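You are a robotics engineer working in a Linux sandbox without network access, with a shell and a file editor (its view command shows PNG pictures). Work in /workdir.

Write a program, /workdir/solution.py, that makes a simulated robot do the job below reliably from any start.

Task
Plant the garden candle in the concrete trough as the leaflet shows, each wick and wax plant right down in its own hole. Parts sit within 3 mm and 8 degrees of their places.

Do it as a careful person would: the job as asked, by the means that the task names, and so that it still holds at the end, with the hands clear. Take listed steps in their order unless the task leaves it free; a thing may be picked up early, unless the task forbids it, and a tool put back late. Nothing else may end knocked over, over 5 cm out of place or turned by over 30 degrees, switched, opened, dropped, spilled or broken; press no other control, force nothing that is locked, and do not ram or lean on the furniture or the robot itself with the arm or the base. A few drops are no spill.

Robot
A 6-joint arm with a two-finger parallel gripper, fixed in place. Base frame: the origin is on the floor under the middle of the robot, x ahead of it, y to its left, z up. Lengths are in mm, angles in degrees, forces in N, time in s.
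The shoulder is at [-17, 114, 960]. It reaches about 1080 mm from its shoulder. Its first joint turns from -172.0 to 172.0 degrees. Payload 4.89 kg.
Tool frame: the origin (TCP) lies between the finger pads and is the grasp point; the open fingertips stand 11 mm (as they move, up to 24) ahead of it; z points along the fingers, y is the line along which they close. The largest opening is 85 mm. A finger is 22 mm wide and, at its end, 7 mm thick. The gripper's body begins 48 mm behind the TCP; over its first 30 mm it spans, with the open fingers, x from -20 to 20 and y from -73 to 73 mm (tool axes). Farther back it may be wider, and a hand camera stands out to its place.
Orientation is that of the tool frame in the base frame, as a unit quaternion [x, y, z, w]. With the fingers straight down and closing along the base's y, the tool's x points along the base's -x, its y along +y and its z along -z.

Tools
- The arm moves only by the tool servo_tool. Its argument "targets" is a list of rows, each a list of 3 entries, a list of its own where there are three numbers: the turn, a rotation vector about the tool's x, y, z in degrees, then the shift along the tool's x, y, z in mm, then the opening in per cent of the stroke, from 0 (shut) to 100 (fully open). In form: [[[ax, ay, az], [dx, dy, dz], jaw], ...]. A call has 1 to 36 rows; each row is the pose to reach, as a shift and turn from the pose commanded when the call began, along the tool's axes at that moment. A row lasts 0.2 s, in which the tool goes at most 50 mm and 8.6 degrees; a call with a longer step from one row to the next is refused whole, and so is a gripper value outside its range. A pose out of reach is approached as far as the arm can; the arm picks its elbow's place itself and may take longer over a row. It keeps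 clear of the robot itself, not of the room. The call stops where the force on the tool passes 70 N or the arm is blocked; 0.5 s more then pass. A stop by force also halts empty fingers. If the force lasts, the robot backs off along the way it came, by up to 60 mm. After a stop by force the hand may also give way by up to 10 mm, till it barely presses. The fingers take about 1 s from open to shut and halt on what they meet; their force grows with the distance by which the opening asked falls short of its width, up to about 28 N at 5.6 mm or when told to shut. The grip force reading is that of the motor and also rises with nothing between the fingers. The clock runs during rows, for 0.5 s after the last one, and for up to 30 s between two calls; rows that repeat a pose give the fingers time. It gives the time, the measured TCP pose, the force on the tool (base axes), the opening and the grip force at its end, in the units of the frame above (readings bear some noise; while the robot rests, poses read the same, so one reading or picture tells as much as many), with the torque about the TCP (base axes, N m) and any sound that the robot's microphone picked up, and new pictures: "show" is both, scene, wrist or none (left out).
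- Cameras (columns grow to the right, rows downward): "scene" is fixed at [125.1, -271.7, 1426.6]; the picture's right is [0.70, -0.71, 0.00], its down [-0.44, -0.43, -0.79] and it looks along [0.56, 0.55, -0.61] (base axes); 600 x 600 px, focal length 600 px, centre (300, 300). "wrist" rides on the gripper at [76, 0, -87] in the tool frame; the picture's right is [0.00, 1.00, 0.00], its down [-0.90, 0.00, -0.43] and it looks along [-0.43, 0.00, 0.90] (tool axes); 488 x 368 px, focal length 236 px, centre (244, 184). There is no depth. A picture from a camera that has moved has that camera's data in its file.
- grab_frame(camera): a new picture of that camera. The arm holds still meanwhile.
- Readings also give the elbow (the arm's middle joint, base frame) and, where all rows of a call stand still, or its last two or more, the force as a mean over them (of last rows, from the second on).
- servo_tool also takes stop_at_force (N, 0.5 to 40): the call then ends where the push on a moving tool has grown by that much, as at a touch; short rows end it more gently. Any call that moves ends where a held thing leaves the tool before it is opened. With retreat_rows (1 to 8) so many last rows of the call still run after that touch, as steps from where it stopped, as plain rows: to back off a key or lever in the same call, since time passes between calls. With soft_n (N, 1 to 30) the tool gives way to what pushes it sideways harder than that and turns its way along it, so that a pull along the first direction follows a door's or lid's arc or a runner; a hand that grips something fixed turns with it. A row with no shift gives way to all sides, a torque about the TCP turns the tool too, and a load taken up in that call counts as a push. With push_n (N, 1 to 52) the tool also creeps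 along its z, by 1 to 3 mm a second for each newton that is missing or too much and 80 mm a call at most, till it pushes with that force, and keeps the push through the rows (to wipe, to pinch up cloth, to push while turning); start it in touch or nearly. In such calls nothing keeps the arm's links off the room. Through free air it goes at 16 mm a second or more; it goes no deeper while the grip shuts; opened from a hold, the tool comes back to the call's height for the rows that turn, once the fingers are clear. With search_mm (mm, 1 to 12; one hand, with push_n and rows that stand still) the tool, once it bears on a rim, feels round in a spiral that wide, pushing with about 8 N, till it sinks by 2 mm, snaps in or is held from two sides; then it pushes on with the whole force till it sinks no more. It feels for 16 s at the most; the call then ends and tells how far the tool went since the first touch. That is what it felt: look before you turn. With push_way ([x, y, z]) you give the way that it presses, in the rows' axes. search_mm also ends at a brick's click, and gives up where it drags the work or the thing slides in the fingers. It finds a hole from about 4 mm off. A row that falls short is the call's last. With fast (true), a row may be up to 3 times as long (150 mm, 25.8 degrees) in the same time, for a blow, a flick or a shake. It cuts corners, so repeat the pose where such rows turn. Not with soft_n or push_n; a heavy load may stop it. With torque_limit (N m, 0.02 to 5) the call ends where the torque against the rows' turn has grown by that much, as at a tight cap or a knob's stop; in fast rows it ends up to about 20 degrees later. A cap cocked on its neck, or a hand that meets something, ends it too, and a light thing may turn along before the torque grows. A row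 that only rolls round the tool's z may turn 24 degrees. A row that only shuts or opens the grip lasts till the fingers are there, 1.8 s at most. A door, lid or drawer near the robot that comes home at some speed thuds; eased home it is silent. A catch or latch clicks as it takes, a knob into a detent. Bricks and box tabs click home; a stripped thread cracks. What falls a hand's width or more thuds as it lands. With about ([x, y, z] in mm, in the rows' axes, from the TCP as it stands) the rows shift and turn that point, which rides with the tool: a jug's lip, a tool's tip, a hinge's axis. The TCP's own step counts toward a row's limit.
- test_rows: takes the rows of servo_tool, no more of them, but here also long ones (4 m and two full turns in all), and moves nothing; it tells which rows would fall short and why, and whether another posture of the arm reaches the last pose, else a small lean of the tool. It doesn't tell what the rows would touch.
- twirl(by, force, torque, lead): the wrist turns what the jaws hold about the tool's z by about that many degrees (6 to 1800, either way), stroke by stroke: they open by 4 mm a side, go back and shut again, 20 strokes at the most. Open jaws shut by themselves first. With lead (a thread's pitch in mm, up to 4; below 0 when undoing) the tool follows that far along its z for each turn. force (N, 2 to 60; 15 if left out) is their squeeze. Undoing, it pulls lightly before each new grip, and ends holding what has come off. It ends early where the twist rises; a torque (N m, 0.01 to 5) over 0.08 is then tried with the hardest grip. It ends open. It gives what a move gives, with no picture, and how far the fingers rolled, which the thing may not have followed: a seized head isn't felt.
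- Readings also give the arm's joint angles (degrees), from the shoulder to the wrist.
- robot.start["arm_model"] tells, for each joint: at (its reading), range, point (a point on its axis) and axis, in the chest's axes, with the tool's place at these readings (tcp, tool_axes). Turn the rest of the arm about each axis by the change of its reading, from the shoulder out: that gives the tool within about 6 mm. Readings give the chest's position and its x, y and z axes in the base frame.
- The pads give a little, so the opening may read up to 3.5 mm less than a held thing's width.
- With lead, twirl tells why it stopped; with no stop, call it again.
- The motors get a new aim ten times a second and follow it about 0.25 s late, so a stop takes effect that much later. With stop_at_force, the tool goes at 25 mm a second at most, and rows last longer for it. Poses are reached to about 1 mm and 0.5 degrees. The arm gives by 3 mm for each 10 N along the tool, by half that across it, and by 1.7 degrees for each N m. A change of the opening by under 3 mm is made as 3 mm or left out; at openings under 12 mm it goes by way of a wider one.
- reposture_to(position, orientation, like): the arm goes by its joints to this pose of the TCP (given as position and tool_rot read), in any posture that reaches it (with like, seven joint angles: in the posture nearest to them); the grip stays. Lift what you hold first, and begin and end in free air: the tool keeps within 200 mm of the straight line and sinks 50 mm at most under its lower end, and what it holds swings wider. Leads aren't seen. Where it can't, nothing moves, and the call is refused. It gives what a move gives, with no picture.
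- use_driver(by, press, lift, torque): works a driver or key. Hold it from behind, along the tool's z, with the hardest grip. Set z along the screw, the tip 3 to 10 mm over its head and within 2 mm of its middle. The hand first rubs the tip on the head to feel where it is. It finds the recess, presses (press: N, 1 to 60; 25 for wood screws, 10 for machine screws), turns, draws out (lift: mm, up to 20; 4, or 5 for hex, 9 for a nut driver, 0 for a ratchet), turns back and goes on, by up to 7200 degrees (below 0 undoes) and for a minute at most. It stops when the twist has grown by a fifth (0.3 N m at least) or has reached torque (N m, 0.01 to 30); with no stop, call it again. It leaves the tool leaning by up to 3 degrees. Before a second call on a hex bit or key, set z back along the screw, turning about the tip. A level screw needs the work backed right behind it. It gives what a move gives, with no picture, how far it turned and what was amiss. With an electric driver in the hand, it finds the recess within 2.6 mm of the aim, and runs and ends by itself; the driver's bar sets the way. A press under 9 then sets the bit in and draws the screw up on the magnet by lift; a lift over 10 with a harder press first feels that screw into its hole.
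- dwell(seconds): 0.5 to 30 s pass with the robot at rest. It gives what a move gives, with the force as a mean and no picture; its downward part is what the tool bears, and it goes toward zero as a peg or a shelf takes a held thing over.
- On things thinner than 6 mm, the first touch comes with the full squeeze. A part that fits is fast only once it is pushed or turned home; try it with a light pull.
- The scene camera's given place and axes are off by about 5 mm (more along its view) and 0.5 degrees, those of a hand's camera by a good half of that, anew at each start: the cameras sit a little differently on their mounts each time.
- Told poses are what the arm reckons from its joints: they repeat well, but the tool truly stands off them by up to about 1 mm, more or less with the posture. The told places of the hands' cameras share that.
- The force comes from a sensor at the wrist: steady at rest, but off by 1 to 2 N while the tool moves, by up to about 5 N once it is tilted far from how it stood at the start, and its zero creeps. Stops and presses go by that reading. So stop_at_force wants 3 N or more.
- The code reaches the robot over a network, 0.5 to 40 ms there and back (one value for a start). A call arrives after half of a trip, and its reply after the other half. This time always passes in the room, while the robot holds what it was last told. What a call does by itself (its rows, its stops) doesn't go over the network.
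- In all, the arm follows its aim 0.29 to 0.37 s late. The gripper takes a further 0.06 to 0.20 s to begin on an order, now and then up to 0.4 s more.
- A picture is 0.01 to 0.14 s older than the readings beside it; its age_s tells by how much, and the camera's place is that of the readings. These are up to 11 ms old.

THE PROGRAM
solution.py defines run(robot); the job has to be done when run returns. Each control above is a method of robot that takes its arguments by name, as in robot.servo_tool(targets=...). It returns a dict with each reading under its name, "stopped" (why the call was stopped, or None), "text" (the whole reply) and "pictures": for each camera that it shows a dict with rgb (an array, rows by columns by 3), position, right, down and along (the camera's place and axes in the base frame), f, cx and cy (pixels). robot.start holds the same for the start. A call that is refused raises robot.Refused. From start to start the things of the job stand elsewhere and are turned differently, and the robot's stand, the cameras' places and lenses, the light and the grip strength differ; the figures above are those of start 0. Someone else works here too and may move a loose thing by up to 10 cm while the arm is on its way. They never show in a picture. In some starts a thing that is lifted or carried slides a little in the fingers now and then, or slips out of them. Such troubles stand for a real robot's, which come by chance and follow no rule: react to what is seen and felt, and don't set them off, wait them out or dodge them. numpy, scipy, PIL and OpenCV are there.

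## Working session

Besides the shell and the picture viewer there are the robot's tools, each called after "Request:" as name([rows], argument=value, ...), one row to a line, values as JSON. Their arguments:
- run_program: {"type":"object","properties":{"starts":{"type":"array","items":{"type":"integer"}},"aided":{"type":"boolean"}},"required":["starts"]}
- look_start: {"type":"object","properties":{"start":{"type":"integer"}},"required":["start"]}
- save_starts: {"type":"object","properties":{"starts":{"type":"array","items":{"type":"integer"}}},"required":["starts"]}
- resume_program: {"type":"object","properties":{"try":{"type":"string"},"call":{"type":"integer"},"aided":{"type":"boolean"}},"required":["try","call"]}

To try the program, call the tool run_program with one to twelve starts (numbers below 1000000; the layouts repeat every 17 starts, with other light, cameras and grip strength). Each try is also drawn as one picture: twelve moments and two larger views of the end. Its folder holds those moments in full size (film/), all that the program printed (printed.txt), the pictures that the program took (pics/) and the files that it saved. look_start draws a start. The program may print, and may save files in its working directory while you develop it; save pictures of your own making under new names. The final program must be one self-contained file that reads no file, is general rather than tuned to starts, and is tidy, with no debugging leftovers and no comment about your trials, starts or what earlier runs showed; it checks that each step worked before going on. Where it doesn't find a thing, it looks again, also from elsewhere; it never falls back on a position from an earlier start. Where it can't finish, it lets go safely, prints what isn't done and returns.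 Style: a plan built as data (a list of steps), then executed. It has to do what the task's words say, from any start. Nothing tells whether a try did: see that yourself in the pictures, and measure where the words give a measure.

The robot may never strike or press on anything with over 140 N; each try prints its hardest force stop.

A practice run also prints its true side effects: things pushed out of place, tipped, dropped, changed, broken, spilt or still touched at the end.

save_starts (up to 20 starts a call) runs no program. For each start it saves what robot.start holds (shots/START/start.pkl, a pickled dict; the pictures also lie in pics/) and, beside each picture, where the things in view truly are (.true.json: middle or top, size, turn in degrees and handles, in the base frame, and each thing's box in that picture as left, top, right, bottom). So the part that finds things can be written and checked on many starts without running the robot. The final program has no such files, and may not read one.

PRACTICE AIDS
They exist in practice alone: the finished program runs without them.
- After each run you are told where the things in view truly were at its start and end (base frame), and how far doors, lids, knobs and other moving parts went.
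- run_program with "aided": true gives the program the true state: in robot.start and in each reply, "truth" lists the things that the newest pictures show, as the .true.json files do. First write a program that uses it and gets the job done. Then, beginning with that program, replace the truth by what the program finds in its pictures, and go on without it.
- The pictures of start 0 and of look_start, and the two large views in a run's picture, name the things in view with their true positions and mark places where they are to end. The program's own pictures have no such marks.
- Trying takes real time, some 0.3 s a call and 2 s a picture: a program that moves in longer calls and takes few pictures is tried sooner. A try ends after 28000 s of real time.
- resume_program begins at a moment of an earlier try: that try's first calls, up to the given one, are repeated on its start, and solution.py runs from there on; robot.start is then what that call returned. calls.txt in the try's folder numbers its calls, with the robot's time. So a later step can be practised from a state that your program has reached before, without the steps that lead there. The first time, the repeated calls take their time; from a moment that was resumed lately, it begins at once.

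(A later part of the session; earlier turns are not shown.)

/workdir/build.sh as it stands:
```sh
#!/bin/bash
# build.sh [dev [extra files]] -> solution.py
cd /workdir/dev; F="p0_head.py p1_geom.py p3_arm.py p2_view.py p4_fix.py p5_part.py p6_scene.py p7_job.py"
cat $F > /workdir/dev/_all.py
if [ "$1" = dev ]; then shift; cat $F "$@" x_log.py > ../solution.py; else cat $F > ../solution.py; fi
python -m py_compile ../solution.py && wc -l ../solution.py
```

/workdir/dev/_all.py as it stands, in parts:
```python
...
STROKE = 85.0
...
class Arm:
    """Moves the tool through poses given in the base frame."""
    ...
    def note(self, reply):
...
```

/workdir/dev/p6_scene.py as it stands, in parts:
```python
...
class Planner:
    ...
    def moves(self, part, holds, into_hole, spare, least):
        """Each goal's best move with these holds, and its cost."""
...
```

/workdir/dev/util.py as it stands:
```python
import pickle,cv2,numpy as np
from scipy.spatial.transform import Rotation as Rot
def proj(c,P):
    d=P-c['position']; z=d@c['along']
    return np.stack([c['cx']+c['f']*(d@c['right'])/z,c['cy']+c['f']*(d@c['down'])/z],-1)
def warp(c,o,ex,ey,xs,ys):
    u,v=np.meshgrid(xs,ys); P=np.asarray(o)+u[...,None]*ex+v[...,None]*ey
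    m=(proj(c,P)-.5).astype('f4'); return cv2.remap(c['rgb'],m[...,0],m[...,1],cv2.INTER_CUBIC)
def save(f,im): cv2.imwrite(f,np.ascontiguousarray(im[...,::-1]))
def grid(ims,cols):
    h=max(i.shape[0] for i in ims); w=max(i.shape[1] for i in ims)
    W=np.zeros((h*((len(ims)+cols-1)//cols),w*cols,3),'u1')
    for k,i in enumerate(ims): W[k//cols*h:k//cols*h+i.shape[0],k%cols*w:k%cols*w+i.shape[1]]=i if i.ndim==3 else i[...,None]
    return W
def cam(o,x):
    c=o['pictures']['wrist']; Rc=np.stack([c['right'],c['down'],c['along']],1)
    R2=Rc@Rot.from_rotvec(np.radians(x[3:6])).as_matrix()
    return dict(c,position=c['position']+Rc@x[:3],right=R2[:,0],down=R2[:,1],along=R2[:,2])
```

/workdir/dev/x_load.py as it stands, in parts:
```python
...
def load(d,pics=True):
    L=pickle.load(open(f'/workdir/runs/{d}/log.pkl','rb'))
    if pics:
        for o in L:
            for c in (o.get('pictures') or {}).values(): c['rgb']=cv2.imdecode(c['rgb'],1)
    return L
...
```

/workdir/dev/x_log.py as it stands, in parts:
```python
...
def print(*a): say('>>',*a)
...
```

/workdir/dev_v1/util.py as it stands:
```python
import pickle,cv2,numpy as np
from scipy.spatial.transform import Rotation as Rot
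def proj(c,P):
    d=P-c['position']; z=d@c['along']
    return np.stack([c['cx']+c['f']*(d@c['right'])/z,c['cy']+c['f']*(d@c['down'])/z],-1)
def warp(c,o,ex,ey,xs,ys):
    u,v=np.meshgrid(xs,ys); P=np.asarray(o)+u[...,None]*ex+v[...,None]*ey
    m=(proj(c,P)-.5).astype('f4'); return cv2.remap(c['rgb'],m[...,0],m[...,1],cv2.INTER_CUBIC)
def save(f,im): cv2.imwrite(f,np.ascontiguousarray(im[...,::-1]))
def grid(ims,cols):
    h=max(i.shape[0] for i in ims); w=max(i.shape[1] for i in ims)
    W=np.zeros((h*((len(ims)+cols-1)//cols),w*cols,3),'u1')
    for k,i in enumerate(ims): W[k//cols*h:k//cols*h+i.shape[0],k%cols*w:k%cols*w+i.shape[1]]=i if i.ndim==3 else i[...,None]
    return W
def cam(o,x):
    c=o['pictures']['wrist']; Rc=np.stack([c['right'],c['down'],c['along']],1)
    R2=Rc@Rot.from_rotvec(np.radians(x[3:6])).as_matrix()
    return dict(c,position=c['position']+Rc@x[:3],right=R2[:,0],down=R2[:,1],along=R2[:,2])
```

Request:
run_program(starts=[1,2,3,4,6,7,12,16], aided=true)

```text
start 1: the program ran to its end; ended at 538 s after 221 calls; force stops 0; side effects: none; picture: runs/014_start1/film.png
truly, at the start (base frame, mm): concrete candle trough middle [671.0, 257.0, 763.0], turned 88.0 degrees; tall wax cactus middle [790.0, -3.0, 775.0], turned 74.0 degrees; purple wax rosette middle [682.0, -100.0, 759.0], turned -25.0 degrees; round wax cactus middle [457.0, 259.0, 764.0], turned 101.0 degrees; orange wax rosette middle [600.0, 600.0, 759.0], turned -29.0 degrees; pink wax bloom middle [528.0, 114.0, 759.0], turned 164.0 degrees; teal wax rosette middle [530.0, 196.0, 759.0], turned 137.0 degrees; yellow wax bloom middle [499.0, 337.0, 759.0], turned 102.0 degrees; wooden tube wick middle [578.0, 495.0, 771.0], turned -90.0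 degrees; wooden tube wick middle [577.0, 437.0, 771.0], turned -90.0 degrees; plant board middle [608.0, 15.0, 750.0], turned -90.0 degrees; plant board middle [578.0, 466.0, 750.0], turned -90.0 degrees; blue taper box middle [548.0, -150.0, 753.0], turned 2.0 degrees; garden candle leaflet middle [855.0, 376.0, 873.0], turned -87.0 degrees
truly, at the end (base frame, mm): concrete candle trough middle [671.0, 257.0, 763.0], turned 88.0 degrees; tall wax cactus middle [642.0, 178.0, 803.0], turned 89.0 degrees; purple wax rosette middle [643.0, 231.0, 787.0], turned 35.0 degrees; round wax cactus middle [644.0, 285.0, 792.0], turned 101.0 degrees; orange wax rosette middle [646.0, 338.0, 787.0], turned -45.0 degrees; pink wax bloom middle [694.0, 164.0, 787.0], turned -121.0 degrees; teal wax rosette middle [697.0, 256.0, 787.0], turned 107.0 degrees; yellow wax bloom middle [699.0, 350.0, 787.0], turned -78.0 degrees; wooden tube wick middle [684.0, 210.0, 792.0], turned -120.0 degrees; wooden tube wick middle [686.0, 304.0, 792.0], turned -105.0 degrees; plant board middle [608.0, 15.0, 750.0], turned -90.0 degrees; plant board middle [578.0, 466.0, 750.0], turned -90.0 degrees
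truly, parts that move: brown carton left bottom flap turns from 90 (shut) to 0 (open) degrees: 0 at the start, 0 to 0 on the way, 0 at the end; brown carton left wall turns from 90 (shut) to 0 (open) degrees: 2 at the start, 2 to 2 on the way, 2 at the end; brown carton left top flap turns from 90 (shut) to 0 (open) degrees: 0 at the start, 0 to 0 on the way, 0 at the end
>> All wicks and plants are in their holes.

start 2: the program ran to its end; ended at 718 s after 275 calls; force stops 0; side effects: none; picture: runs/014_start2/film.png
truly, at the start (base frame, mm): concrete candle trough middle [679.0, 255.0, 763.0], turned -76.0 degrees; tall wax cactus middle [588.0, 86.0, 775.0], turned 55.0 degrees; purple wax rosette middle [601.0, 12.0, 759.0], turned -138.0 degrees; round wax cactus middle [693.0, 605.0, 764.0], turned -54.0 degrees; orange wax rosette middle [514.0, 524.0, 759.0], turned -11.0 degrees; pink wax bloom middle [513.0, 233.0, 759.0], turned 163.0 degrees; teal wax rosette middle [827.0, -158.0, 760.0], turned 4.0 degrees; yellow wax bloom middle [598.0, 562.0, 759.0], turned 115.0 degrees; wooden tube wick middle [658.0, 494.0, 771.0], turned -90.0 degrees; wooden tube wick middle [658.0, 436.0, 771.0], turned -90.0 degrees; plant board middle [658.0, 465.0, 750.0], turned -90.0 degrees; garden candle leaflet middle [886.0, 336.0, 873.0], turned -90.0 degrees
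truly, at the end (base frame, mm): concrete candle trough middle [679.0, 255.0, 763.0], turned -76.0 degrees; tall wax cactus middle [686.0, 340.0, 803.0], turned 69.0 degrees; purple wax rosette middle [699.0, 288.0, 787.0], turned -138.0 degrees; round wax cactus middle [712.0, 236.0, 792.0], turned -14.0 degrees; orange wax rosette middle [724.0, 184.0, 787.0], turned -40.0 degrees; pink wax bloom middle [632.0, 339.0, 787.0], turned 164.0 degrees; teal wax rosette middle [654.0, 249.0, 787.0], turned -49.0 degrees; yellow wax bloom middle [676.0, 159.0, 787.0], turned -65.0 degrees; wooden tube wick middle [655.0, 298.0, 792.0], turned -105.0 degrees; wooden tube wick middle [676.0, 206.0, 792.0], turned -104.0 degrees; plant board middle [658.0, 465.0, 750.0], turned -90.0 degrees
truly, parts that move: brown carton left bottom flap turns from 90 (shut) to 0 (open) degrees: 0 at the start, 0 to 0 on the way, 0 at the end; brown carton front bottom flap turns from 90 (shut) to 0 (open) degrees: 0 at the start, 0 to 0 on the way, 0 at the end; brown carton left top flap turns from 90 (shut) to 0 (open) degrees: 0 at the start, 0 to 0 on the way, 0 at the end; brown carton left wall turns from 90 (shut) to 0 (open) degrees: 2 at the start, 2 to 2 on the way, 2 at the end; brown carton front top flap turns from 90 (shut) to 0 (open) degrees: 0 at the start, 0 to 0 on the way, 0 at the end
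>> All wicks and plants are in their holes.

start 3: the program ran to its end; ended at 593 s after 231 calls; force stops 0; side effects: none; picture: runs/014_start3/film.png
truly, at the start (base frame, mm): concrete candle trough middle [753.0, 278.0, 763.0], turned -90.0 degrees; tall wax cactus middle [576.0, 38.0, 775.0], turned 131.0 degrees; purple wax rosette middle [577.0, 207.0, 759.0], turned 170.0 degrees; round wax cactus middle [733.0, 654.0, 759.0], turned -33.0 degrees; orange wax rosette middle [597.0, 332.0, 759.0], turned -150.0 degrees; pink wax bloom middle [603.0, -31.0, 759.0], turned 126.0 degrees; teal wax rosette middle [646.0, 185.0, 759.0], turned -75.0 degrees; yellow wax bloom middle [585.0, 422.0, 759.0], turned 75.0 degrees; wooden tube wick middle [653.0, 579.0, 771.0], turned -96.0 degrees; wooden tube wick middle [647.0, 521.0, 771.0], turned -96.0 degrees
truly, at the end (base frame, mm): concrete candle trough middle [753.0, 279.0, 763.0], turned -90.0 degrees; tall wax cactus middle [780.0, 358.0, 803.0], turned 161.0 degrees; purple wax rosette middle [780.0, 306.0, 787.0], turned 125.0 degrees; round wax cactus middle [780.0, 252.0, 792.0], turned 16.0 degrees; orange wax rosette middle [779.0, 198.0, 787.0], turned 164.0 degrees; pink wax bloom middle [727.0, 372.0, 787.0], turned 141.0 degrees; teal wax rosette middle [726.0, 279.0, 787.0], turned -120.0 degrees; yellow wax bloom middle [726.0, 186.0, 787.0], turned 0.0 degrees; wooden tube wick middle [739.0, 232.0, 792.0], turned -127.0 degrees; wooden tube wick middle [739.0, 326.0, 792.0], turned -110.0 degrees; plant board middle [708.0, 65.0, 750.0], turned -90.0 degrees
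truly, parts that move: brown carton left bottom flap turns from 90 (shut) to 0 (open) degrees: 0 at the start, 0 to 0 on the way, 0 at the end; brown carton front bottom flap turns from 90 (shut) to 0 (open) degrees: 0 at the start, 0 to 0 on the way, 0 at the end; brown carton left wall turns from 90 (shut) to 0 (open) degrees: 2 at the start, 2 to 2 on the way, 2 at the end; brown carton left top flap turns from 90 (shut) to 0 (open) degrees: 0 at the start, 0 to 0 on the way, 0 at the end
>> All wicks and plants are in their holes.

start 4: the program ran to its end; ended at 556 s after 224 calls; force stops 0; side effects: none; picture: runs/014_start4/film.png
truly, at the start (base frame, mm): concrete candle trough middle [617.0, 147.0, 763.0], turned 2.0 degrees; tall wax cactus middle [740.0, 251.0, 775.0], turned -100.0 degrees; purple wax rosette middle [645.0, -79.0, 759.0], turned -14.0 degrees; round wax cactus middle [615.0, 251.0, 764.0], turned 178.0 degrees; orange wax rosette middle [703.0, 306.0, 759.0], turned -14.0 degrees; pink wax bloom middle [522.0, 260.0, 759.0], turned 128.0 degrees; teal wax rosette middle [805.0, -2.0, 759.0], turned 100.0 degrees; yellow wax bloom middle [602.0, 625.0, 759.0], turned 128.0 degrees; wooden tube wick middle [573.0, 457.0, 771.0], turned -74.0 degrees; wooden tube wick middle [589.0, 401.0, 771.0], turned -74.0 degrees; blue taper box middle [598.0, -150.0, 753.0], turned 2.0 degrees; pink melt box middle [573.0, -235.0, 757.0], turned -4.0 degrees; plant board middle [658.0, 15.0, 750.0], turned -90.0 degrees; white votive box middle [758.0, -205.0, 760.0], turned -82.0 degrees; brown carton left bottom flap middle [543.0, -375.0, 748.0], turned to 0.0 degrees (shut 90.0, open 0.0)
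truly, at the end (base frame, mm): concrete candle trough middle [617.0, 147.0, 763.0], turned 2.0 degrees; tall wax cactus middle [537.0, 171.0, 803.0], turned -101.0 degrees; purple wax rosette middle [590.0, 173.0, 787.0], turned 16.0 degrees; round wax cactus middle [644.0, 174.0, 792.0], turned 60.0 degrees; orange wax rosette middle [696.0, 177.0, 787.0], turned -104.0 degrees; pink wax bloom middle [526.0, 118.0, 787.0], turned 98.0 degrees; teal wax rosette middle [618.0, 121.0, 787.0], turned 55.0 degrees; yellow wax bloom middle [711.0, 124.0, 787.0], turned 54.0 degrees; wooden tube wick middle [571.0, 132.0, 792.0], turned -105.0 degrees; wooden tube wick middle [665.0, 135.0, 792.0], turned -89.0 degrees; plant board middle [581.0, 429.0, 750.0], turned -74.0 degrees; plant board middle [658.0, 15.0, 750.0], turned -90.0 degrees
truly, parts that move: brown carton left bottom flap turns from 90 (shut) to 0 (open) degrees: 0 at the start, 0 to 0 on the way, 0 at the end; brown carton front bottom flap turns from 90 (shut) to 0 (open) degrees: 0 at the start, 0 to 0 on the way, 0 at the end; brown carton left top flap turns from 90 (shut) to 0 (open) degrees: 0 at the start, 0 to 0 on the way, 0 at the end; brown carton left wall turns from 90 (shut) to 0 (open) degrees: 2 at the start, 2 to 2 on the way, 2 at the end
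>> All wicks and plants are in their holes.

start 6: the program ran to its end; ended at 533 s after 217 calls; force stops 0; side effects: none; picture: runs/014_start6/film.png
truly, at the start (base frame, mm): concrete candle trough middle [701.0, 299.0, 763.0], turned 173.0 degrees; tall wax cactus middle [815.0, 154.0, 775.0], turned -169.0 degrees; purple wax rosette middle [730.0, 150.0, 759.0], turned 130.0 degrees; round wax cactus middle [894.0, 393.0, 764.0], turned -34.0 degrees; orange wax rosette middle [572.0, 505.0, 759.0], turned 112.0 degrees; pink wax bloom middle [566.0, -59.0, 759.0], turned -77.0 degrees; teal wax rosette middle [601.0, 160.0, 759.0], turned -105.0 degrees; yellow wax bloom middle [692.0, 631.0, 759.0], turned 162.0 degrees; wooden tube wick middle [708.0, 494.0, 771.0], turned -90.0 degrees; wooden tube wick middle [708.0, 436.0, 771.0], turned -90.0 degrees; plant board middle [708.0, 15.0, 750.0], turned -90.0 degrees; blue taper box middle [648.0, -150.0, 753.0], turned 2.0 degrees; pink melt box middle [623.0, -235.0, 757.0], turned -4.0 degrees
truly, at the end (base frame, mm): concrete candle trough middle [701.0, 299.0, 763.0], turned 173.0 degrees; tall wax cactus middle [778.0, 263.0, 803.0], turned -153.0 degrees; purple wax rosette middle [724.0, 269.0, 787.0], turned 176.0 degrees; round wax cactus middle [671.0, 276.0, 792.0], turned -109.0 degrees; orange wax rosette middle [619.0, 282.0, 787.0], turned 142.0 degrees; pink wax bloom middle [796.0, 313.0, 787.0], turned -18.0 degrees; teal wax rosette middle [704.0, 325.0, 787.0], turned -150.0 degrees; yellow wax bloom middle [612.0, 336.0, 787.0], turned 162.0 degrees; wooden tube wick middle [749.0, 307.0, 792.0], turned -104.0 degrees; wooden tube wick middle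 [656.0, 319.0, 792.0], turned -90.0 degrees
truly, parts that move: brown carton left bottom flap turns from 90 (shut) to 0 (open) degrees: 0 at the start, 0 to 0 on the way, 0 at the end; brown carton left wall turns from 90 (shut) to 0 (open) degrees: 2 at the start, 2 to 2 on the way, 2 at the end; brown carton left top flap turns from 90 (shut) to 0 (open) degrees: 0 at the start, 0 to 0 on the way, 0 at the end
>> All wicks and plants are in their holes.

start 7: the program ran to its end; ended at 747 s after 299 calls; force stops 0; side effects: none; picture: runs/014_start7/film.png
truly, at the start (base frame, mm): concrete candle trough middle [769.0, 260.0, 763.0], turned -90.0 degrees; tall wax cactus middle [818.0, -104.0, 775.0], turned 102.0 degrees; purple wax rosette middle [726.0, -102.0, 761.0], turned 157.0 degrees; round wax cactus middle [657.0, 208.0, 764.0], turned 145.0 degrees; orange wax rosette middle [712.0, 612.0, 759.0], turned -156.0 degrees; pink wax bloom middle [555.0, 94.0, 759.0], turned -128.0 degrees; teal wax rosette middle [809.0, 109.0, 759.0], turned 5.0 degrees; yellow wax bloom middle [557.0, 304.0, 759.0], turned -125.0 degrees; wooden tube wick middle [743.0, 512.0, 771.0], turned -82.0 degrees; wooden tube wick middle [752.0, 454.0, 771.0], turned -82.0 degrees; pink melt box middle [623.0, -235.0, 757.0], turned -4.0 degrees; blue taper box middle [648.0, -150.0, 753.0], turned 2.0 degrees; brown carton left bottom flap middle [593.0, -375.0, 748.0], turned to 0.0 degrees (shut 90.0, open 0.0); brown carton front bottom flap middle [589.0, -405.0, 742.0], turned to 0.0 degrees (shut 90.0, open 0.0)
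truly, at the end (base frame, mm): concrete candle trough middle [770.0, 260.0, 763.0], turned -89.0 degrees; tall wax cactus middle [796.0, 340.0, 803.0], turned 119.0 degrees; purple wax rosette middle [796.0, 288.0, 787.0], turned 60.0 degrees; round wax cactus middle [797.0, 233.0, 792.0], turned -80.0 degrees; orange wax rosette middle [797.0, 180.0, 787.0], turned 120.0 degrees; pink wax bloom middle [743.0, 353.0, 787.0], turned 23.0 degrees; teal wax rosette middle [744.0, 259.0, 787.0], turned 172.0 degrees; yellow wax bloom middle [745.0, 167.0, 787.0], turned 135.0 degrees; wooden tube wick middle [756.0, 213.0, 792.0], turned -109.0 degrees; wooden tube wick middle [756.0, 307.0, 792.0], turned -85.0 degrees
truly, parts that move: brown carton left bottom flap turns from 90 (shut) to 0 (open) degrees: 0 at the start, 0 to 0 on the way, 0 at the end; brown carton front bottom flap turns from 90 (shut) to 0 (open) degrees: 0 at the start, 0 to 0 on the way, 0 at the end; brown carton left wall turns from 90 (shut) to 0 (open) degrees: 2 at the start, 2 to 2 on the way, 2 at the end; brown carton left top flap turns from 90 (shut) to 0 (open) degrees: 0 at the start, 0 to 0 on the way, 0 at the end; brown carton front top flap turns from 90 (shut) to 0 (open) degrees: 0 at the start, 0 to 0 on the way, 0 at the end
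>> All wicks and plants are in their holes.

start 12: the program ran to its end; ended at 597 s after 240 calls; force stops 0; side effects: none; picture: runs/014_start12/film.png
truly, at the start (base frame, mm): concrete candle trough middle [544.0, 302.0, 763.0], turned 97.0 degrees; tall wax cactus middle [542.0, -16.0, 752.0], turned -13.0 degrees; purple wax rosette middle [414.0, 311.0, 759.0], turned -6.0 degrees; round wax cactus middle [661.0, 409.0, 764.0], turned -104.0 degrees; orange wax rosette middle [437.0, 603.0, 759.0], turned -35.0 degrees; pink wax bloom middle [441.0, 23.0, 759.0], turned -56.0 degrees; teal wax rosette middle [639.0, 201.0, 760.0], turned 162.0 degrees; yellow wax bloom middle [682.0, 618.0, 759.0], turned 17.0 degrees; wooden tube wick middle [558.0, 544.0, 771.0], turned -90.0 degrees; wooden tube wick middle [558.0, 486.0, 771.0], turned -90.0 degrees; plant board middle [605.0, 71.0, 750.0], turned -102.0 degrees; blue taper box middle [498.0, -100.0, 753.0], turned 2.0 degrees; white votive box middle [658.0, -155.0, 760.0], turned -82.0 degrees; pink melt box middle [473.0, -185.0, 757.0], turned -4.0 degrees; garden candle leaflet middle [818.0, 292.0, 873.0], turned -90.0 degrees
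truly, at the end (base frame, mm): concrete candle trough middle [544.0, 302.0, 763.0], turned 97.0 degrees; tall wax cactus middle [526.0, 220.0, 803.0], turned 164.0 degrees; purple wax rosette middle [521.0, 273.0, 787.0], turned 114.0 degrees; round wax cactus middle [514.0, 326.0, 792.0], turned 1.0 degrees; orange wax rosette middle [508.0, 378.0, 787.0], turned 70.0 degrees; pink wax bloom middle [580.0, 213.0, 787.0], turned 64.0 degrees; teal wax rosette middle [570.0, 305.0, 787.0], turned 166.0 degrees; yellow wax bloom middle [559.0, 398.0, 787.0], turned 1.0 degrees; wooden tube wick middle [552.0, 351.0, 792.0], turned -105.0 degrees; wooden tube wick middle [563.0, 257.0, 792.0], turned -105.0 degrees; plant board middle [605.0, 71.0, 750.0], turned -102.0 degrees; plant board middle [558.0, 515.0, 750.0], turned -90.0 degrees; blue taper box middle [498.0, -100.0, 753.0], turned 2.0 degrees; garden candle leaflet middle [818.0, 292.0, 873.0], turned -90.0 degrees
truly, parts that move: brown carton left bottom flap turns from 90 (shut) to 0 (open) degrees: 0 at the start, 0 to 0 on the way, 0 at the end; brown carton left wall turns from 90 (shut) to 0 (open) degrees: 2 at the start, 2 to 2 on the way, 2 at the end; brown carton left top flap turns from 90 (shut) to 0 (open) degrees: 0 at the start, 0 to 0 on the way, 0 at the end; brown carton front top flap turns from 90 (shut) to 0 (open) degrees: 0 at the start, 0 to 0 on the way, 0 at the end
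>> All wicks and plants are in their holes.

start 16: the program ran to its end; ended at 579 s after 231 calls; force stops 0; side effects: none; picture: runs/014_start16/film.png
truly, at the start (base frame, mm): concrete candle trough middle [699.0, 250.0, 763.0], turned 43.0 degrees; tall wax cactus middle [648.0, -88.0, 775.0], turned 161.0 degrees; purple wax rosette middle [723.0, 154.0, 760.0], turned -140.0 degrees; round wax cactus middle [568.0, 525.0, 764.0], turned -178.0 degrees; orange wax rosette middle [884.0, 485.0, 759.0], turned -158.0 degrees; pink wax bloom middle [795.0, -81.0, 759.0], turned 141.0 degrees; teal wax rosette middle [547.0, -17.0, 759.0], turned -28.0 degrees; yellow wax bloom middle [740.0, 593.0, 759.0], turned -120.0 degrees; wooden tube wick middle [708.0, 494.0, 771.0], turned -90.0 degrees; wooden tube wick middle [708.0, 436.0, 771.0], turned -90.0 degrees; blue taper box middle [648.0, -150.0, 753.0], turned 2.0 degrees; pink melt box middle [623.0, -235.0, 757.0], turned -4.0 degrees; plant board middle [715.0, 17.0, 750.0], turned -90.0 degrees; brown carton left bottom flap middle [593.0, -375.0, 748.0], turned to 0.0 degrees (shut 90.0, open 0.0)
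truly, at the end (base frame, mm): concrete candle trough middle [699.0, 250.0, 763.0], turned 43.0 degrees; tall wax cactus middle [623.0, 215.0, 803.0], turned -168.0 degrees; purple wax rosette middle [661.0, 250.0, 787.0], turned -105.0 degrees; round wax cactus middle [700.0, 288.0, 792.0], turned 122.0 degrees; orange wax rosette middle [739.0, 324.0, 787.0], turned -173.0 degrees; pink wax bloom middle [649.0, 167.0, 787.0], turned -160.0 degrees; teal wax rosette middle [717.0, 230.0, 787.0], turned 62.0 degrees; yellow wax bloom middle [785.0, 294.0, 787.0], turned 179.0 degrees; wooden tube wick middle [675.0, 207.0, 792.0], turned -105.0 degrees; wooden tube wick middle [743.0, 271.0, 792.0], turned -105.0 degrees
truly, parts that move: brown carton left bottom flap turns from 90 (shut) to 0 (open) degrees: 0 at the start, 0 to 0 on the way, 0 at the end; brown carton left wall turns from 90 (shut) to 0 (open) degrees: 2 at the start, 2 to 2 on the way, 2 at the end; brown carton left top flap turns from 90 (shut) to 0 (open) degrees: 0 at the start, 0 to 0 on the way, 0 at the end; brown carton front top flap turns from 90 (shut) to 0 (open) degrees: 0 at the start, 0 to 0 on the way, 0 at the end; brown carton front bottom flap turns from 90 (shut) to 0 (open) degrees: 0 at the start, 0 to 0 on the way, 0 at the end
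>> All wicks and plants are in their holes.
```

```bash
cd /workdir; rm -rf dev_v2; cp -r dev dev_v2; ls runs/014_start2 runs/014_start2/film; python dev/rep.py 014
```

```text
runs/014_start2:
calls.txt
film
film.png
log.pkl
pics
printed.txt
solution.py
trace.txt

runs/014_start2/film:
00_0s.png
01_27s.png
02_57s.png
03_99s.png
04_134s.png
05_170s.png
06_217s.png
07_278s.png
08_348s.png
09_484s.png
10_602s.png
11_718s.png
014_start1 222 calls 537.7 s press -0.7 -0.4 OK | #11 recheck
014_start2 276 calls 717.7 s press -0.8 -0.4 OK | #20 teal rosette tilt 139 k 166  rest 90 drift 2.2; #101 round cactus tilt 122 k 1  rest 90; #117 round cactus tilt 87 k 52 ; #218 search yellow [0.2, 0.5, -10.6] 3s; #231 teal rosette tilt 87 k 58 
014_start3 232 calls 593.2 s press -0.4 0.1 OK | #66 round cactus tilt 121 k 166  rest 90; #81 round cactus tilt 86 k 42 
014_start4 225 calls 555.7 s press -0.6 -0.1 OK | #68 round cactus tilt 87 k 43 
014_start6 218 calls 532.7 s press -0.9 -0.3 OK | 
014_start7 300 calls 747.0 s press -1.1 -0.6 OK | #70 purple rosette tilt 155 k 161  rest 90; #84 purple rosette tilt 88 k 53 ; #133 orange rosette tilt 178 k 181  rest 135; #147 orange rosette tilt 136 k 1  rest 90; #161 orange rosette tilt 87 k 104 ; #204 teal rosette tilt 89 k 16  rest 48; #219 teal rosette tilt 45 k 82 ; #230 search teal r [-0.4, -1.8, -10.1] 4s; #248 yellow bloom: it slipped from the fingers
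014_start12 241 calls 597.1 s press -1.5 -0.9 OK | #68 tall cactus tilt 89 k 223 ; #158 teal rosette tilt 135 k 184  rest 90; #173 teal rosette tilt 89 k 48 
014_start16 232 calls 579.2 s press -1.2 -0.6 OK | #87 purple rosette tilt 134 k 174  rest 90; #103 purple rosette tilt 89 k 48 
```

View /workdir/runs/014_start2/film.png

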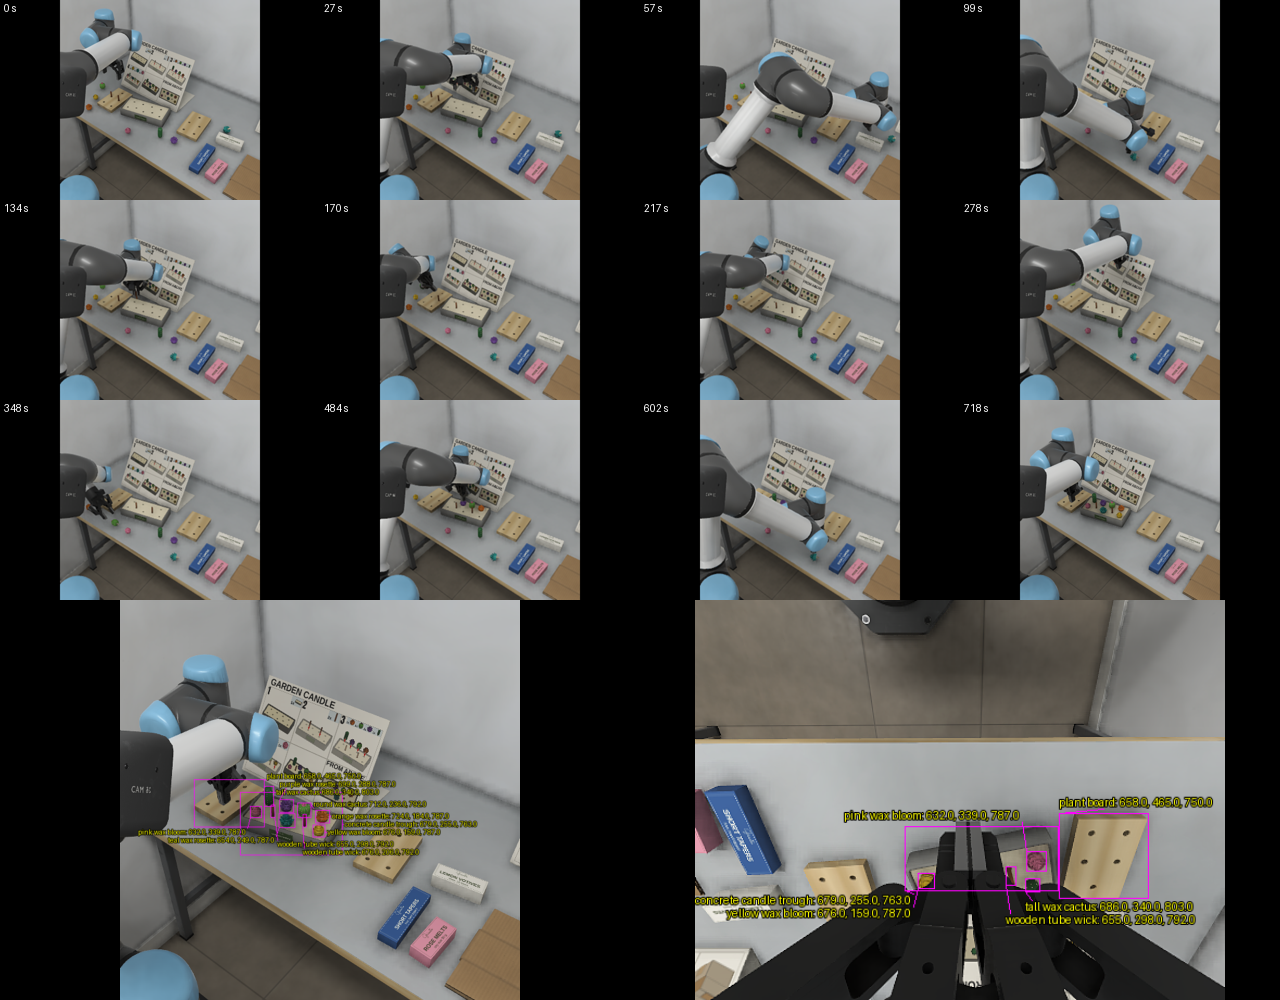

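```bash
cd /workdir && cat > dev/moves.py <<'E'
# lists unexplained changes of true poses (not while that part is being handled)
exec(open('/workdir/dev/x_load.py').read())
for d in sorted(sum([glob.glob(f'/workdir/runs/{a}*') for a in sys.argv[1:]],[]),key=lambda d:(d.split('_')[0],int(d.split('start')[1]))):
    d=os.path.basename(d); L=load(d,False); last={}; out=[]
    for i,o in enumerate(L):
        if not o.get('pictures'): continue
        for t in o.get('truth') or []:
            if 'size' not in t or 'wick' in t['name'] or 'carton' in t['name'] or 'board' in t['name'] or 'leaflet' in t['name']: continue
            n=t['name']; c=np.array(t['centre'])
            if n in last:
                j,c0,t0=last[n]
                handled=any(L[k].get('part','').startswith(n.split()[0]) and 'shift' in L[k].get('tag','') for k in range(j,i+1))
                if not handled and (np.linalg.norm(c-c0)>3 or abs(t.get('tilt',0)-t0)>8):
                    near=min((np.linalg.norm(np.array(L[k]['position'])-c0),k) for k in range(j,i+1) if 'position' in L[k])
                    out.append(f"#{j}-{i} {n.split()[0]} {c-c0} tilt {t0}->{t.get('tilt')} (tcp {near[0]:.0f} at #{near[1]} {L[near[1]].get('part','')[:6]} {L[near[1]].get('tag','').split('/')[-1]})")
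            last[n]=(i,c,t.get('tilt',0))
    if len(out)>6: out=out[:2]+['...']+[x for x in out[2:] if 'teal' not in x]
    print(d,*out,sep='\n   ')
E
python dev/moves.py 014
```

```text
014_start1
014_start2
   #0-1 teal [ 0. -5.  0.] tilt 137->137 (tcp 636 at #0  )
   #1-2 teal [ 1. -6.  0.] tilt 137->137 (tcp 619 at #2  sweep_table)
   ...
   #79-81 round [ 63. -18.  -5.] tilt 0->122 (tcp 82 at #81 round  look_at)
014_start3
014_start4
   #15-16 round [21. 67. -7.] tilt 0->90 (tcp 84 at #16 round  look_at)
014_start6
014_start7
   #127-129 orange [60. 23.  0.] tilt 0->180 (tcp 77 at #128 orange look_at)
014_start12
014_start16
```

```bash
cd /workdir && grep -A14 -E "^#245 " runs/014_start7/trace.txt | cut -c1-220; grep -B2 -A1 "slipped" runs/010_start7/trace.txt runs/010_start16/trace.txt | cut -c1-240 | head -20; sed -n '/^#30 /,/^#50 /p' runs/014_start6/trace.txt | cut -c1-170
```

```text
#245 yellow bring/shift/pick t 616.3 cpu 0.0 [559.7, 308.0, 779.7] tilt 15 F [0.9, 0.2, 1.4] w 46.8   
#246 yellow bring/shift/pick t 618.1 cpu 0.0 [559.0, 307.5, 779.9] tilt 14 F [0.8, 0.5, 1.1] w 33.6   
#247 yellow bring/shift/pick t 619.5 cpu 0.0 [559.6, 307.8, 815.2] tilt 14 F [0.6, -0.1, 1.0] w 33.6   
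#248 yellow insert/find_hole/look_at t 621.0 cpu 0.2 [534.1, 295.6, 913.7] tilt 14 F [1.3, 0.4, 0.8] w 0.0 P stopped in row 5: the held thing left the tool; the commanded pose is  
>> yellow bloom: it slipped from the fingers
#249 yellow leads/look_over/look_at t 626.0 cpu 0.1 [534.2, 335.5, 987.2] tilt 5 F [0.2, 0.5, 0.7] w 0.0 P  
#250 yellow leads/look_over/look_at t 630.9 cpu 0.1 [566.6, 251.2, 973.7] tilt 11 F [0.6, 0.3, -0.1] w 0.0   
#251 yellow leads/look_over/look_at t 633.3 cpu 0.0 [576.9, 221.7, 973.6] tilt 17 F [-0.1, 0.2, -0.3] w 0.0 P  
#252 yellow examine/close_views/look_at t 635.8 cpu 0.5 [528.6, 312.3, 840.9] tilt 3 F [0.9, 0.4, -0.1] w 0.0 P  
#253 yellow bring/examine/close_views t 638.4 cpu 0.1 [528.6, 312.3, 841.0] tilt 3 F [0.6, -0.1, 0.1] w 0.0 P  
#254 yellow examine/close_views/look_at t 643.3 cpu 0.2 [532.9, 312.3, 830.9] tilt 26 F [1.4, 0.6, 1.0] w 0.0   
#255 yellow examine/close_views/look_at t 645.7 cpu 0.0 [535.0, 321.0, 840.8] tilt 37 F [1.7, 0.8, 1.5] w 0.0 P  
#256 yellow examine/close_views/look_at t 651.0 cpu 0.5 [511.5, 307.7, 836.0] tilt 40 F [-0.6, 1.1, -0.6] w 0.0 P  
>> move yellow bloom [548.1 300.4 763.4] tilt 0.0 k 67  rest None
#257 yellow bring/shift/pick t 657.8 cpu 1.2 [543.6, 316.1, 823.0] tilt 14 F [0.8, 0.3, 1.2] w 47.2 P  
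runs/010_start7/trace.txt-#23 right  plant/bring/pick t 74.3 cpu 0.0 [743.1, 511.0, 829.9] tilt 0 F [0.6, 0.6, 0.0] w 8.0   
runs/010_start7/trace.txt-#24 right  insert/find_hole/look_at t 76.3 cpu 0.0 [776.6, 356.0, 874.1] tilt 1 F [0.6, 0.1, -0.1] w 0.0 P stopped in row 7: the held thing left the tool; the commanded pose is  
runs/010_start7/trace.txt:>> right wick: it slipped from the fingers
runs/010_start7/trace.txt-#25 right  search/look_over/look_at t 80.5 cpu 0.0 [719.0, 501.4, 988.5] tilt 10 F [-0.4, 0.2, -0.5] w 0.0 P  
--
runs/010_start16/trace.txt-#167 yellow plant/bring/pick t 422.0 cpu 0.0 [738.1, 591.2, 816.1] tilt 22 F [0.3, -0.6, -0.4] w 34.0   
runs/010_start16/trace.txt-#168 yellow insert/find_hole/look_at t 423.4 cpu 0.0 [771.4, 475.8, 841.4] tilt 18 F [0.9, -0.8, 0.0] w 0.0 P stopped in row 4: the held thing left the tool; the commanded pose is  
runs/010_start16/trace.txt:>> yellow bloom: it slipped from the fingers
runs/010_start16/trace.txt-#169 yellow search/look_over/look_at t 427.5 cpu 0.0 [741.6, 542.8, 984.6] tilt 11 F [0.2, -0.4, 0.0] w 0.0 P  
#30 left w bring/shift/insert t 94.0 cpu 0.0 [748.7, 306.6, 816.3] tilt 0 F [-0.3, 0.6, 0.8] w 7.9   
#31 left w bring/shift/insert t 96.3 cpu 0.0 [749.9, 307.2, 815.7] tilt 0 F [-2.8, -0.3, 15.4] w 7.9   
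#32 left w shift/insert/let_go t 98.0 cpu 0.0 [749.8, 307.1, 815.0] tilt 0 F [0.2, 0.3, 0.4] w 16.5   
#33 left w shift/insert/let_go t 99.9 cpu 0.0 [748.5, 306.9, 853.6] tilt 0 F [-0.1, 0.7, -0.5] w 16.5   
#34 left w bring/press_home/reach_over t 101.2 cpu 0.0 [749.4, 307.5, 897.3] tilt 0 F [-0.2, 0.6, -0.3] w 0.0 P  
#35 left w bring/press_home/feel_down t 102.3 cpu 0.0 [748.1, 306.8, 855.8] tilt 0 F [-0.1, 0.6, 0.2] w 0.0   
#36 left w bring/press_home/feel_down t 104.8 cpu 0.0 [749.7, 307.4, 841.3] tilt 0 F [0.2, 0.7, 3.7] w 0.0   
>> press height -0.9
#37 left w persist/bring/press_home t 106.3 cpu 0.0 [748.3, 306.9, 884.7] tilt 0 F [-0.1, 0.6, -0.2] w 0.0   
#38 right  examine/close_views/look_at t 108.3 cpu 0.1 [728.4, 448.2, 849.7] tilt 3 F [0.0, 0.5, -0.1] w 0.0 P  
#39 right  bring/examine/close_views t 110.9 cpu 0.1 [728.5, 448.1, 849.7] tilt 3 F [0.1, 0.4, 0.0] w 0.0 P  
#40 right  examine/close_views/look_at t 116.1 cpu 0.1 [705.0, 406.5, 846.4] tilt 9 F [-0.3, 0.7, -0.6] w 0.0 P  
#41 right  examine/close_views/look_at t 120.3 cpu 0.3 [696.0, 456.4, 848.6] tilt 37 F [-0.2, 2.3, 2.4] w 0.0 P  
>> move right wick [708.3 435.8 771. ] tilt 0.0 k 240  rest None
#42 right  bring/shift/pick t 126.0 cpu 2.6 [707.8, 436.3, 840.3] tilt 0 F [-0.3, 0.4, 0.3] w 20.9 P  
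#43 right  bring/shift/pick t 127.0 cpu 0.1 [708.5, 436.1, 825.2] tilt 0 F [-0.2, 1.0, -0.2] w 20.9   
#44 right  bring/shift/pick t 128.9 cpu 0.0 [708.1, 434.9, 795.4] tilt 0 F [-0.1, 0.9, -0.3] w 20.9   
#45 right  bring/shift/pick t 129.7 cpu 0.0 [708.0, 436.1, 795.6] tilt 0 F [0.0, 1.0, -0.2] w 20.9   
#46 right  bring/shift/pick t 131.0 cpu 0.0 [707.9, 436.1, 795.8] tilt 0 F [-0.1, 0.8, -0.1] w 7.7   
#47 right  bring/shift/pick t 132.5 cpu 0.0 [707.8, 436.2, 830.9] tilt 0 F [0.0, 0.9, -0.6] w 7.7   
#48 right  insert/find_hole/look_at t 134.6 cpu 0.2 [664.2, 304.1, 877.1] tilt 3 F [-0.1, 1.0, -0.2] w 7.7 P  
#49 right  bring/shift/insert t 136.1 cpu 0.1 [656.4, 317.4, 851.4] tilt 0 F [-0.2, 0.7, -0.1] w 7.7   
#50 right  bring/shift/insert t 136.9 cpu 0.0 [655.5, 318.0, 843.4] tilt 0 F [-0.1, 0.8, 0.2] w 7.7   
```

```bash
cd /workdir && cat > dev/x_drop.py <<'E'


import sys, zlib
DROP_P, DROP_MAX = 0.3, 4
_send=Arm.send
def send(self, poses, **options):
    fr=sys._getframe(1); names=[]; job=None
    while fr:
        names.append(fr.f_code.co_name)
        if type(fr.f_locals.get('self')).__name__=='Job': job=fr.f_locals['self']
        fr=fr.f_back
    if not hasattr(self,'rng'): self.rng=np.random.default_rng(zlib.crc32(np.ascontiguousarray(self.robot.start['pictures']['wrist']['rgb']).tobytes())+globals().get('SALT',0)); self.drops=0; self.chosen=None
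    if job and job.held and 'go' in names and 'recover' not in names and self.drops<DROP_MAX and len(poses)>2 and self.rng.random()<(DROP_P if 'find_hole' in names else DROP_P/4):
        self.drops+=1; k=int(self.rng.integers(1,len(poses)))
        jaws=[0]*k+[100*(self.width+7)/STROKE]*3
        rows=[[Rotation.from_matrix(self.R.T@R).as_rotvec(degrees=True).tolist(),(self.R.T@(p-self.p)).tolist(),j] for (p,R),j in zip(poses,jaws)][:36]
        rows+=[rows[-1][:2]+[jaws[-1]]]*(len(rows)<36)
        self.note(self.robot.servo_tool(targets=rows)); print('DROP',job.held.name)
        self.note(self.robot.servo_tool(targets=[[[0,0,0],[0,0,0],0]],show='wrist'))
        self.reply['stopped']='harness'
        return self.reply
    return _send(self,poses,**options)
Arm.send=send
E
./build.sh dev x_drop.py
```

```text
1782 ../solution.py
```

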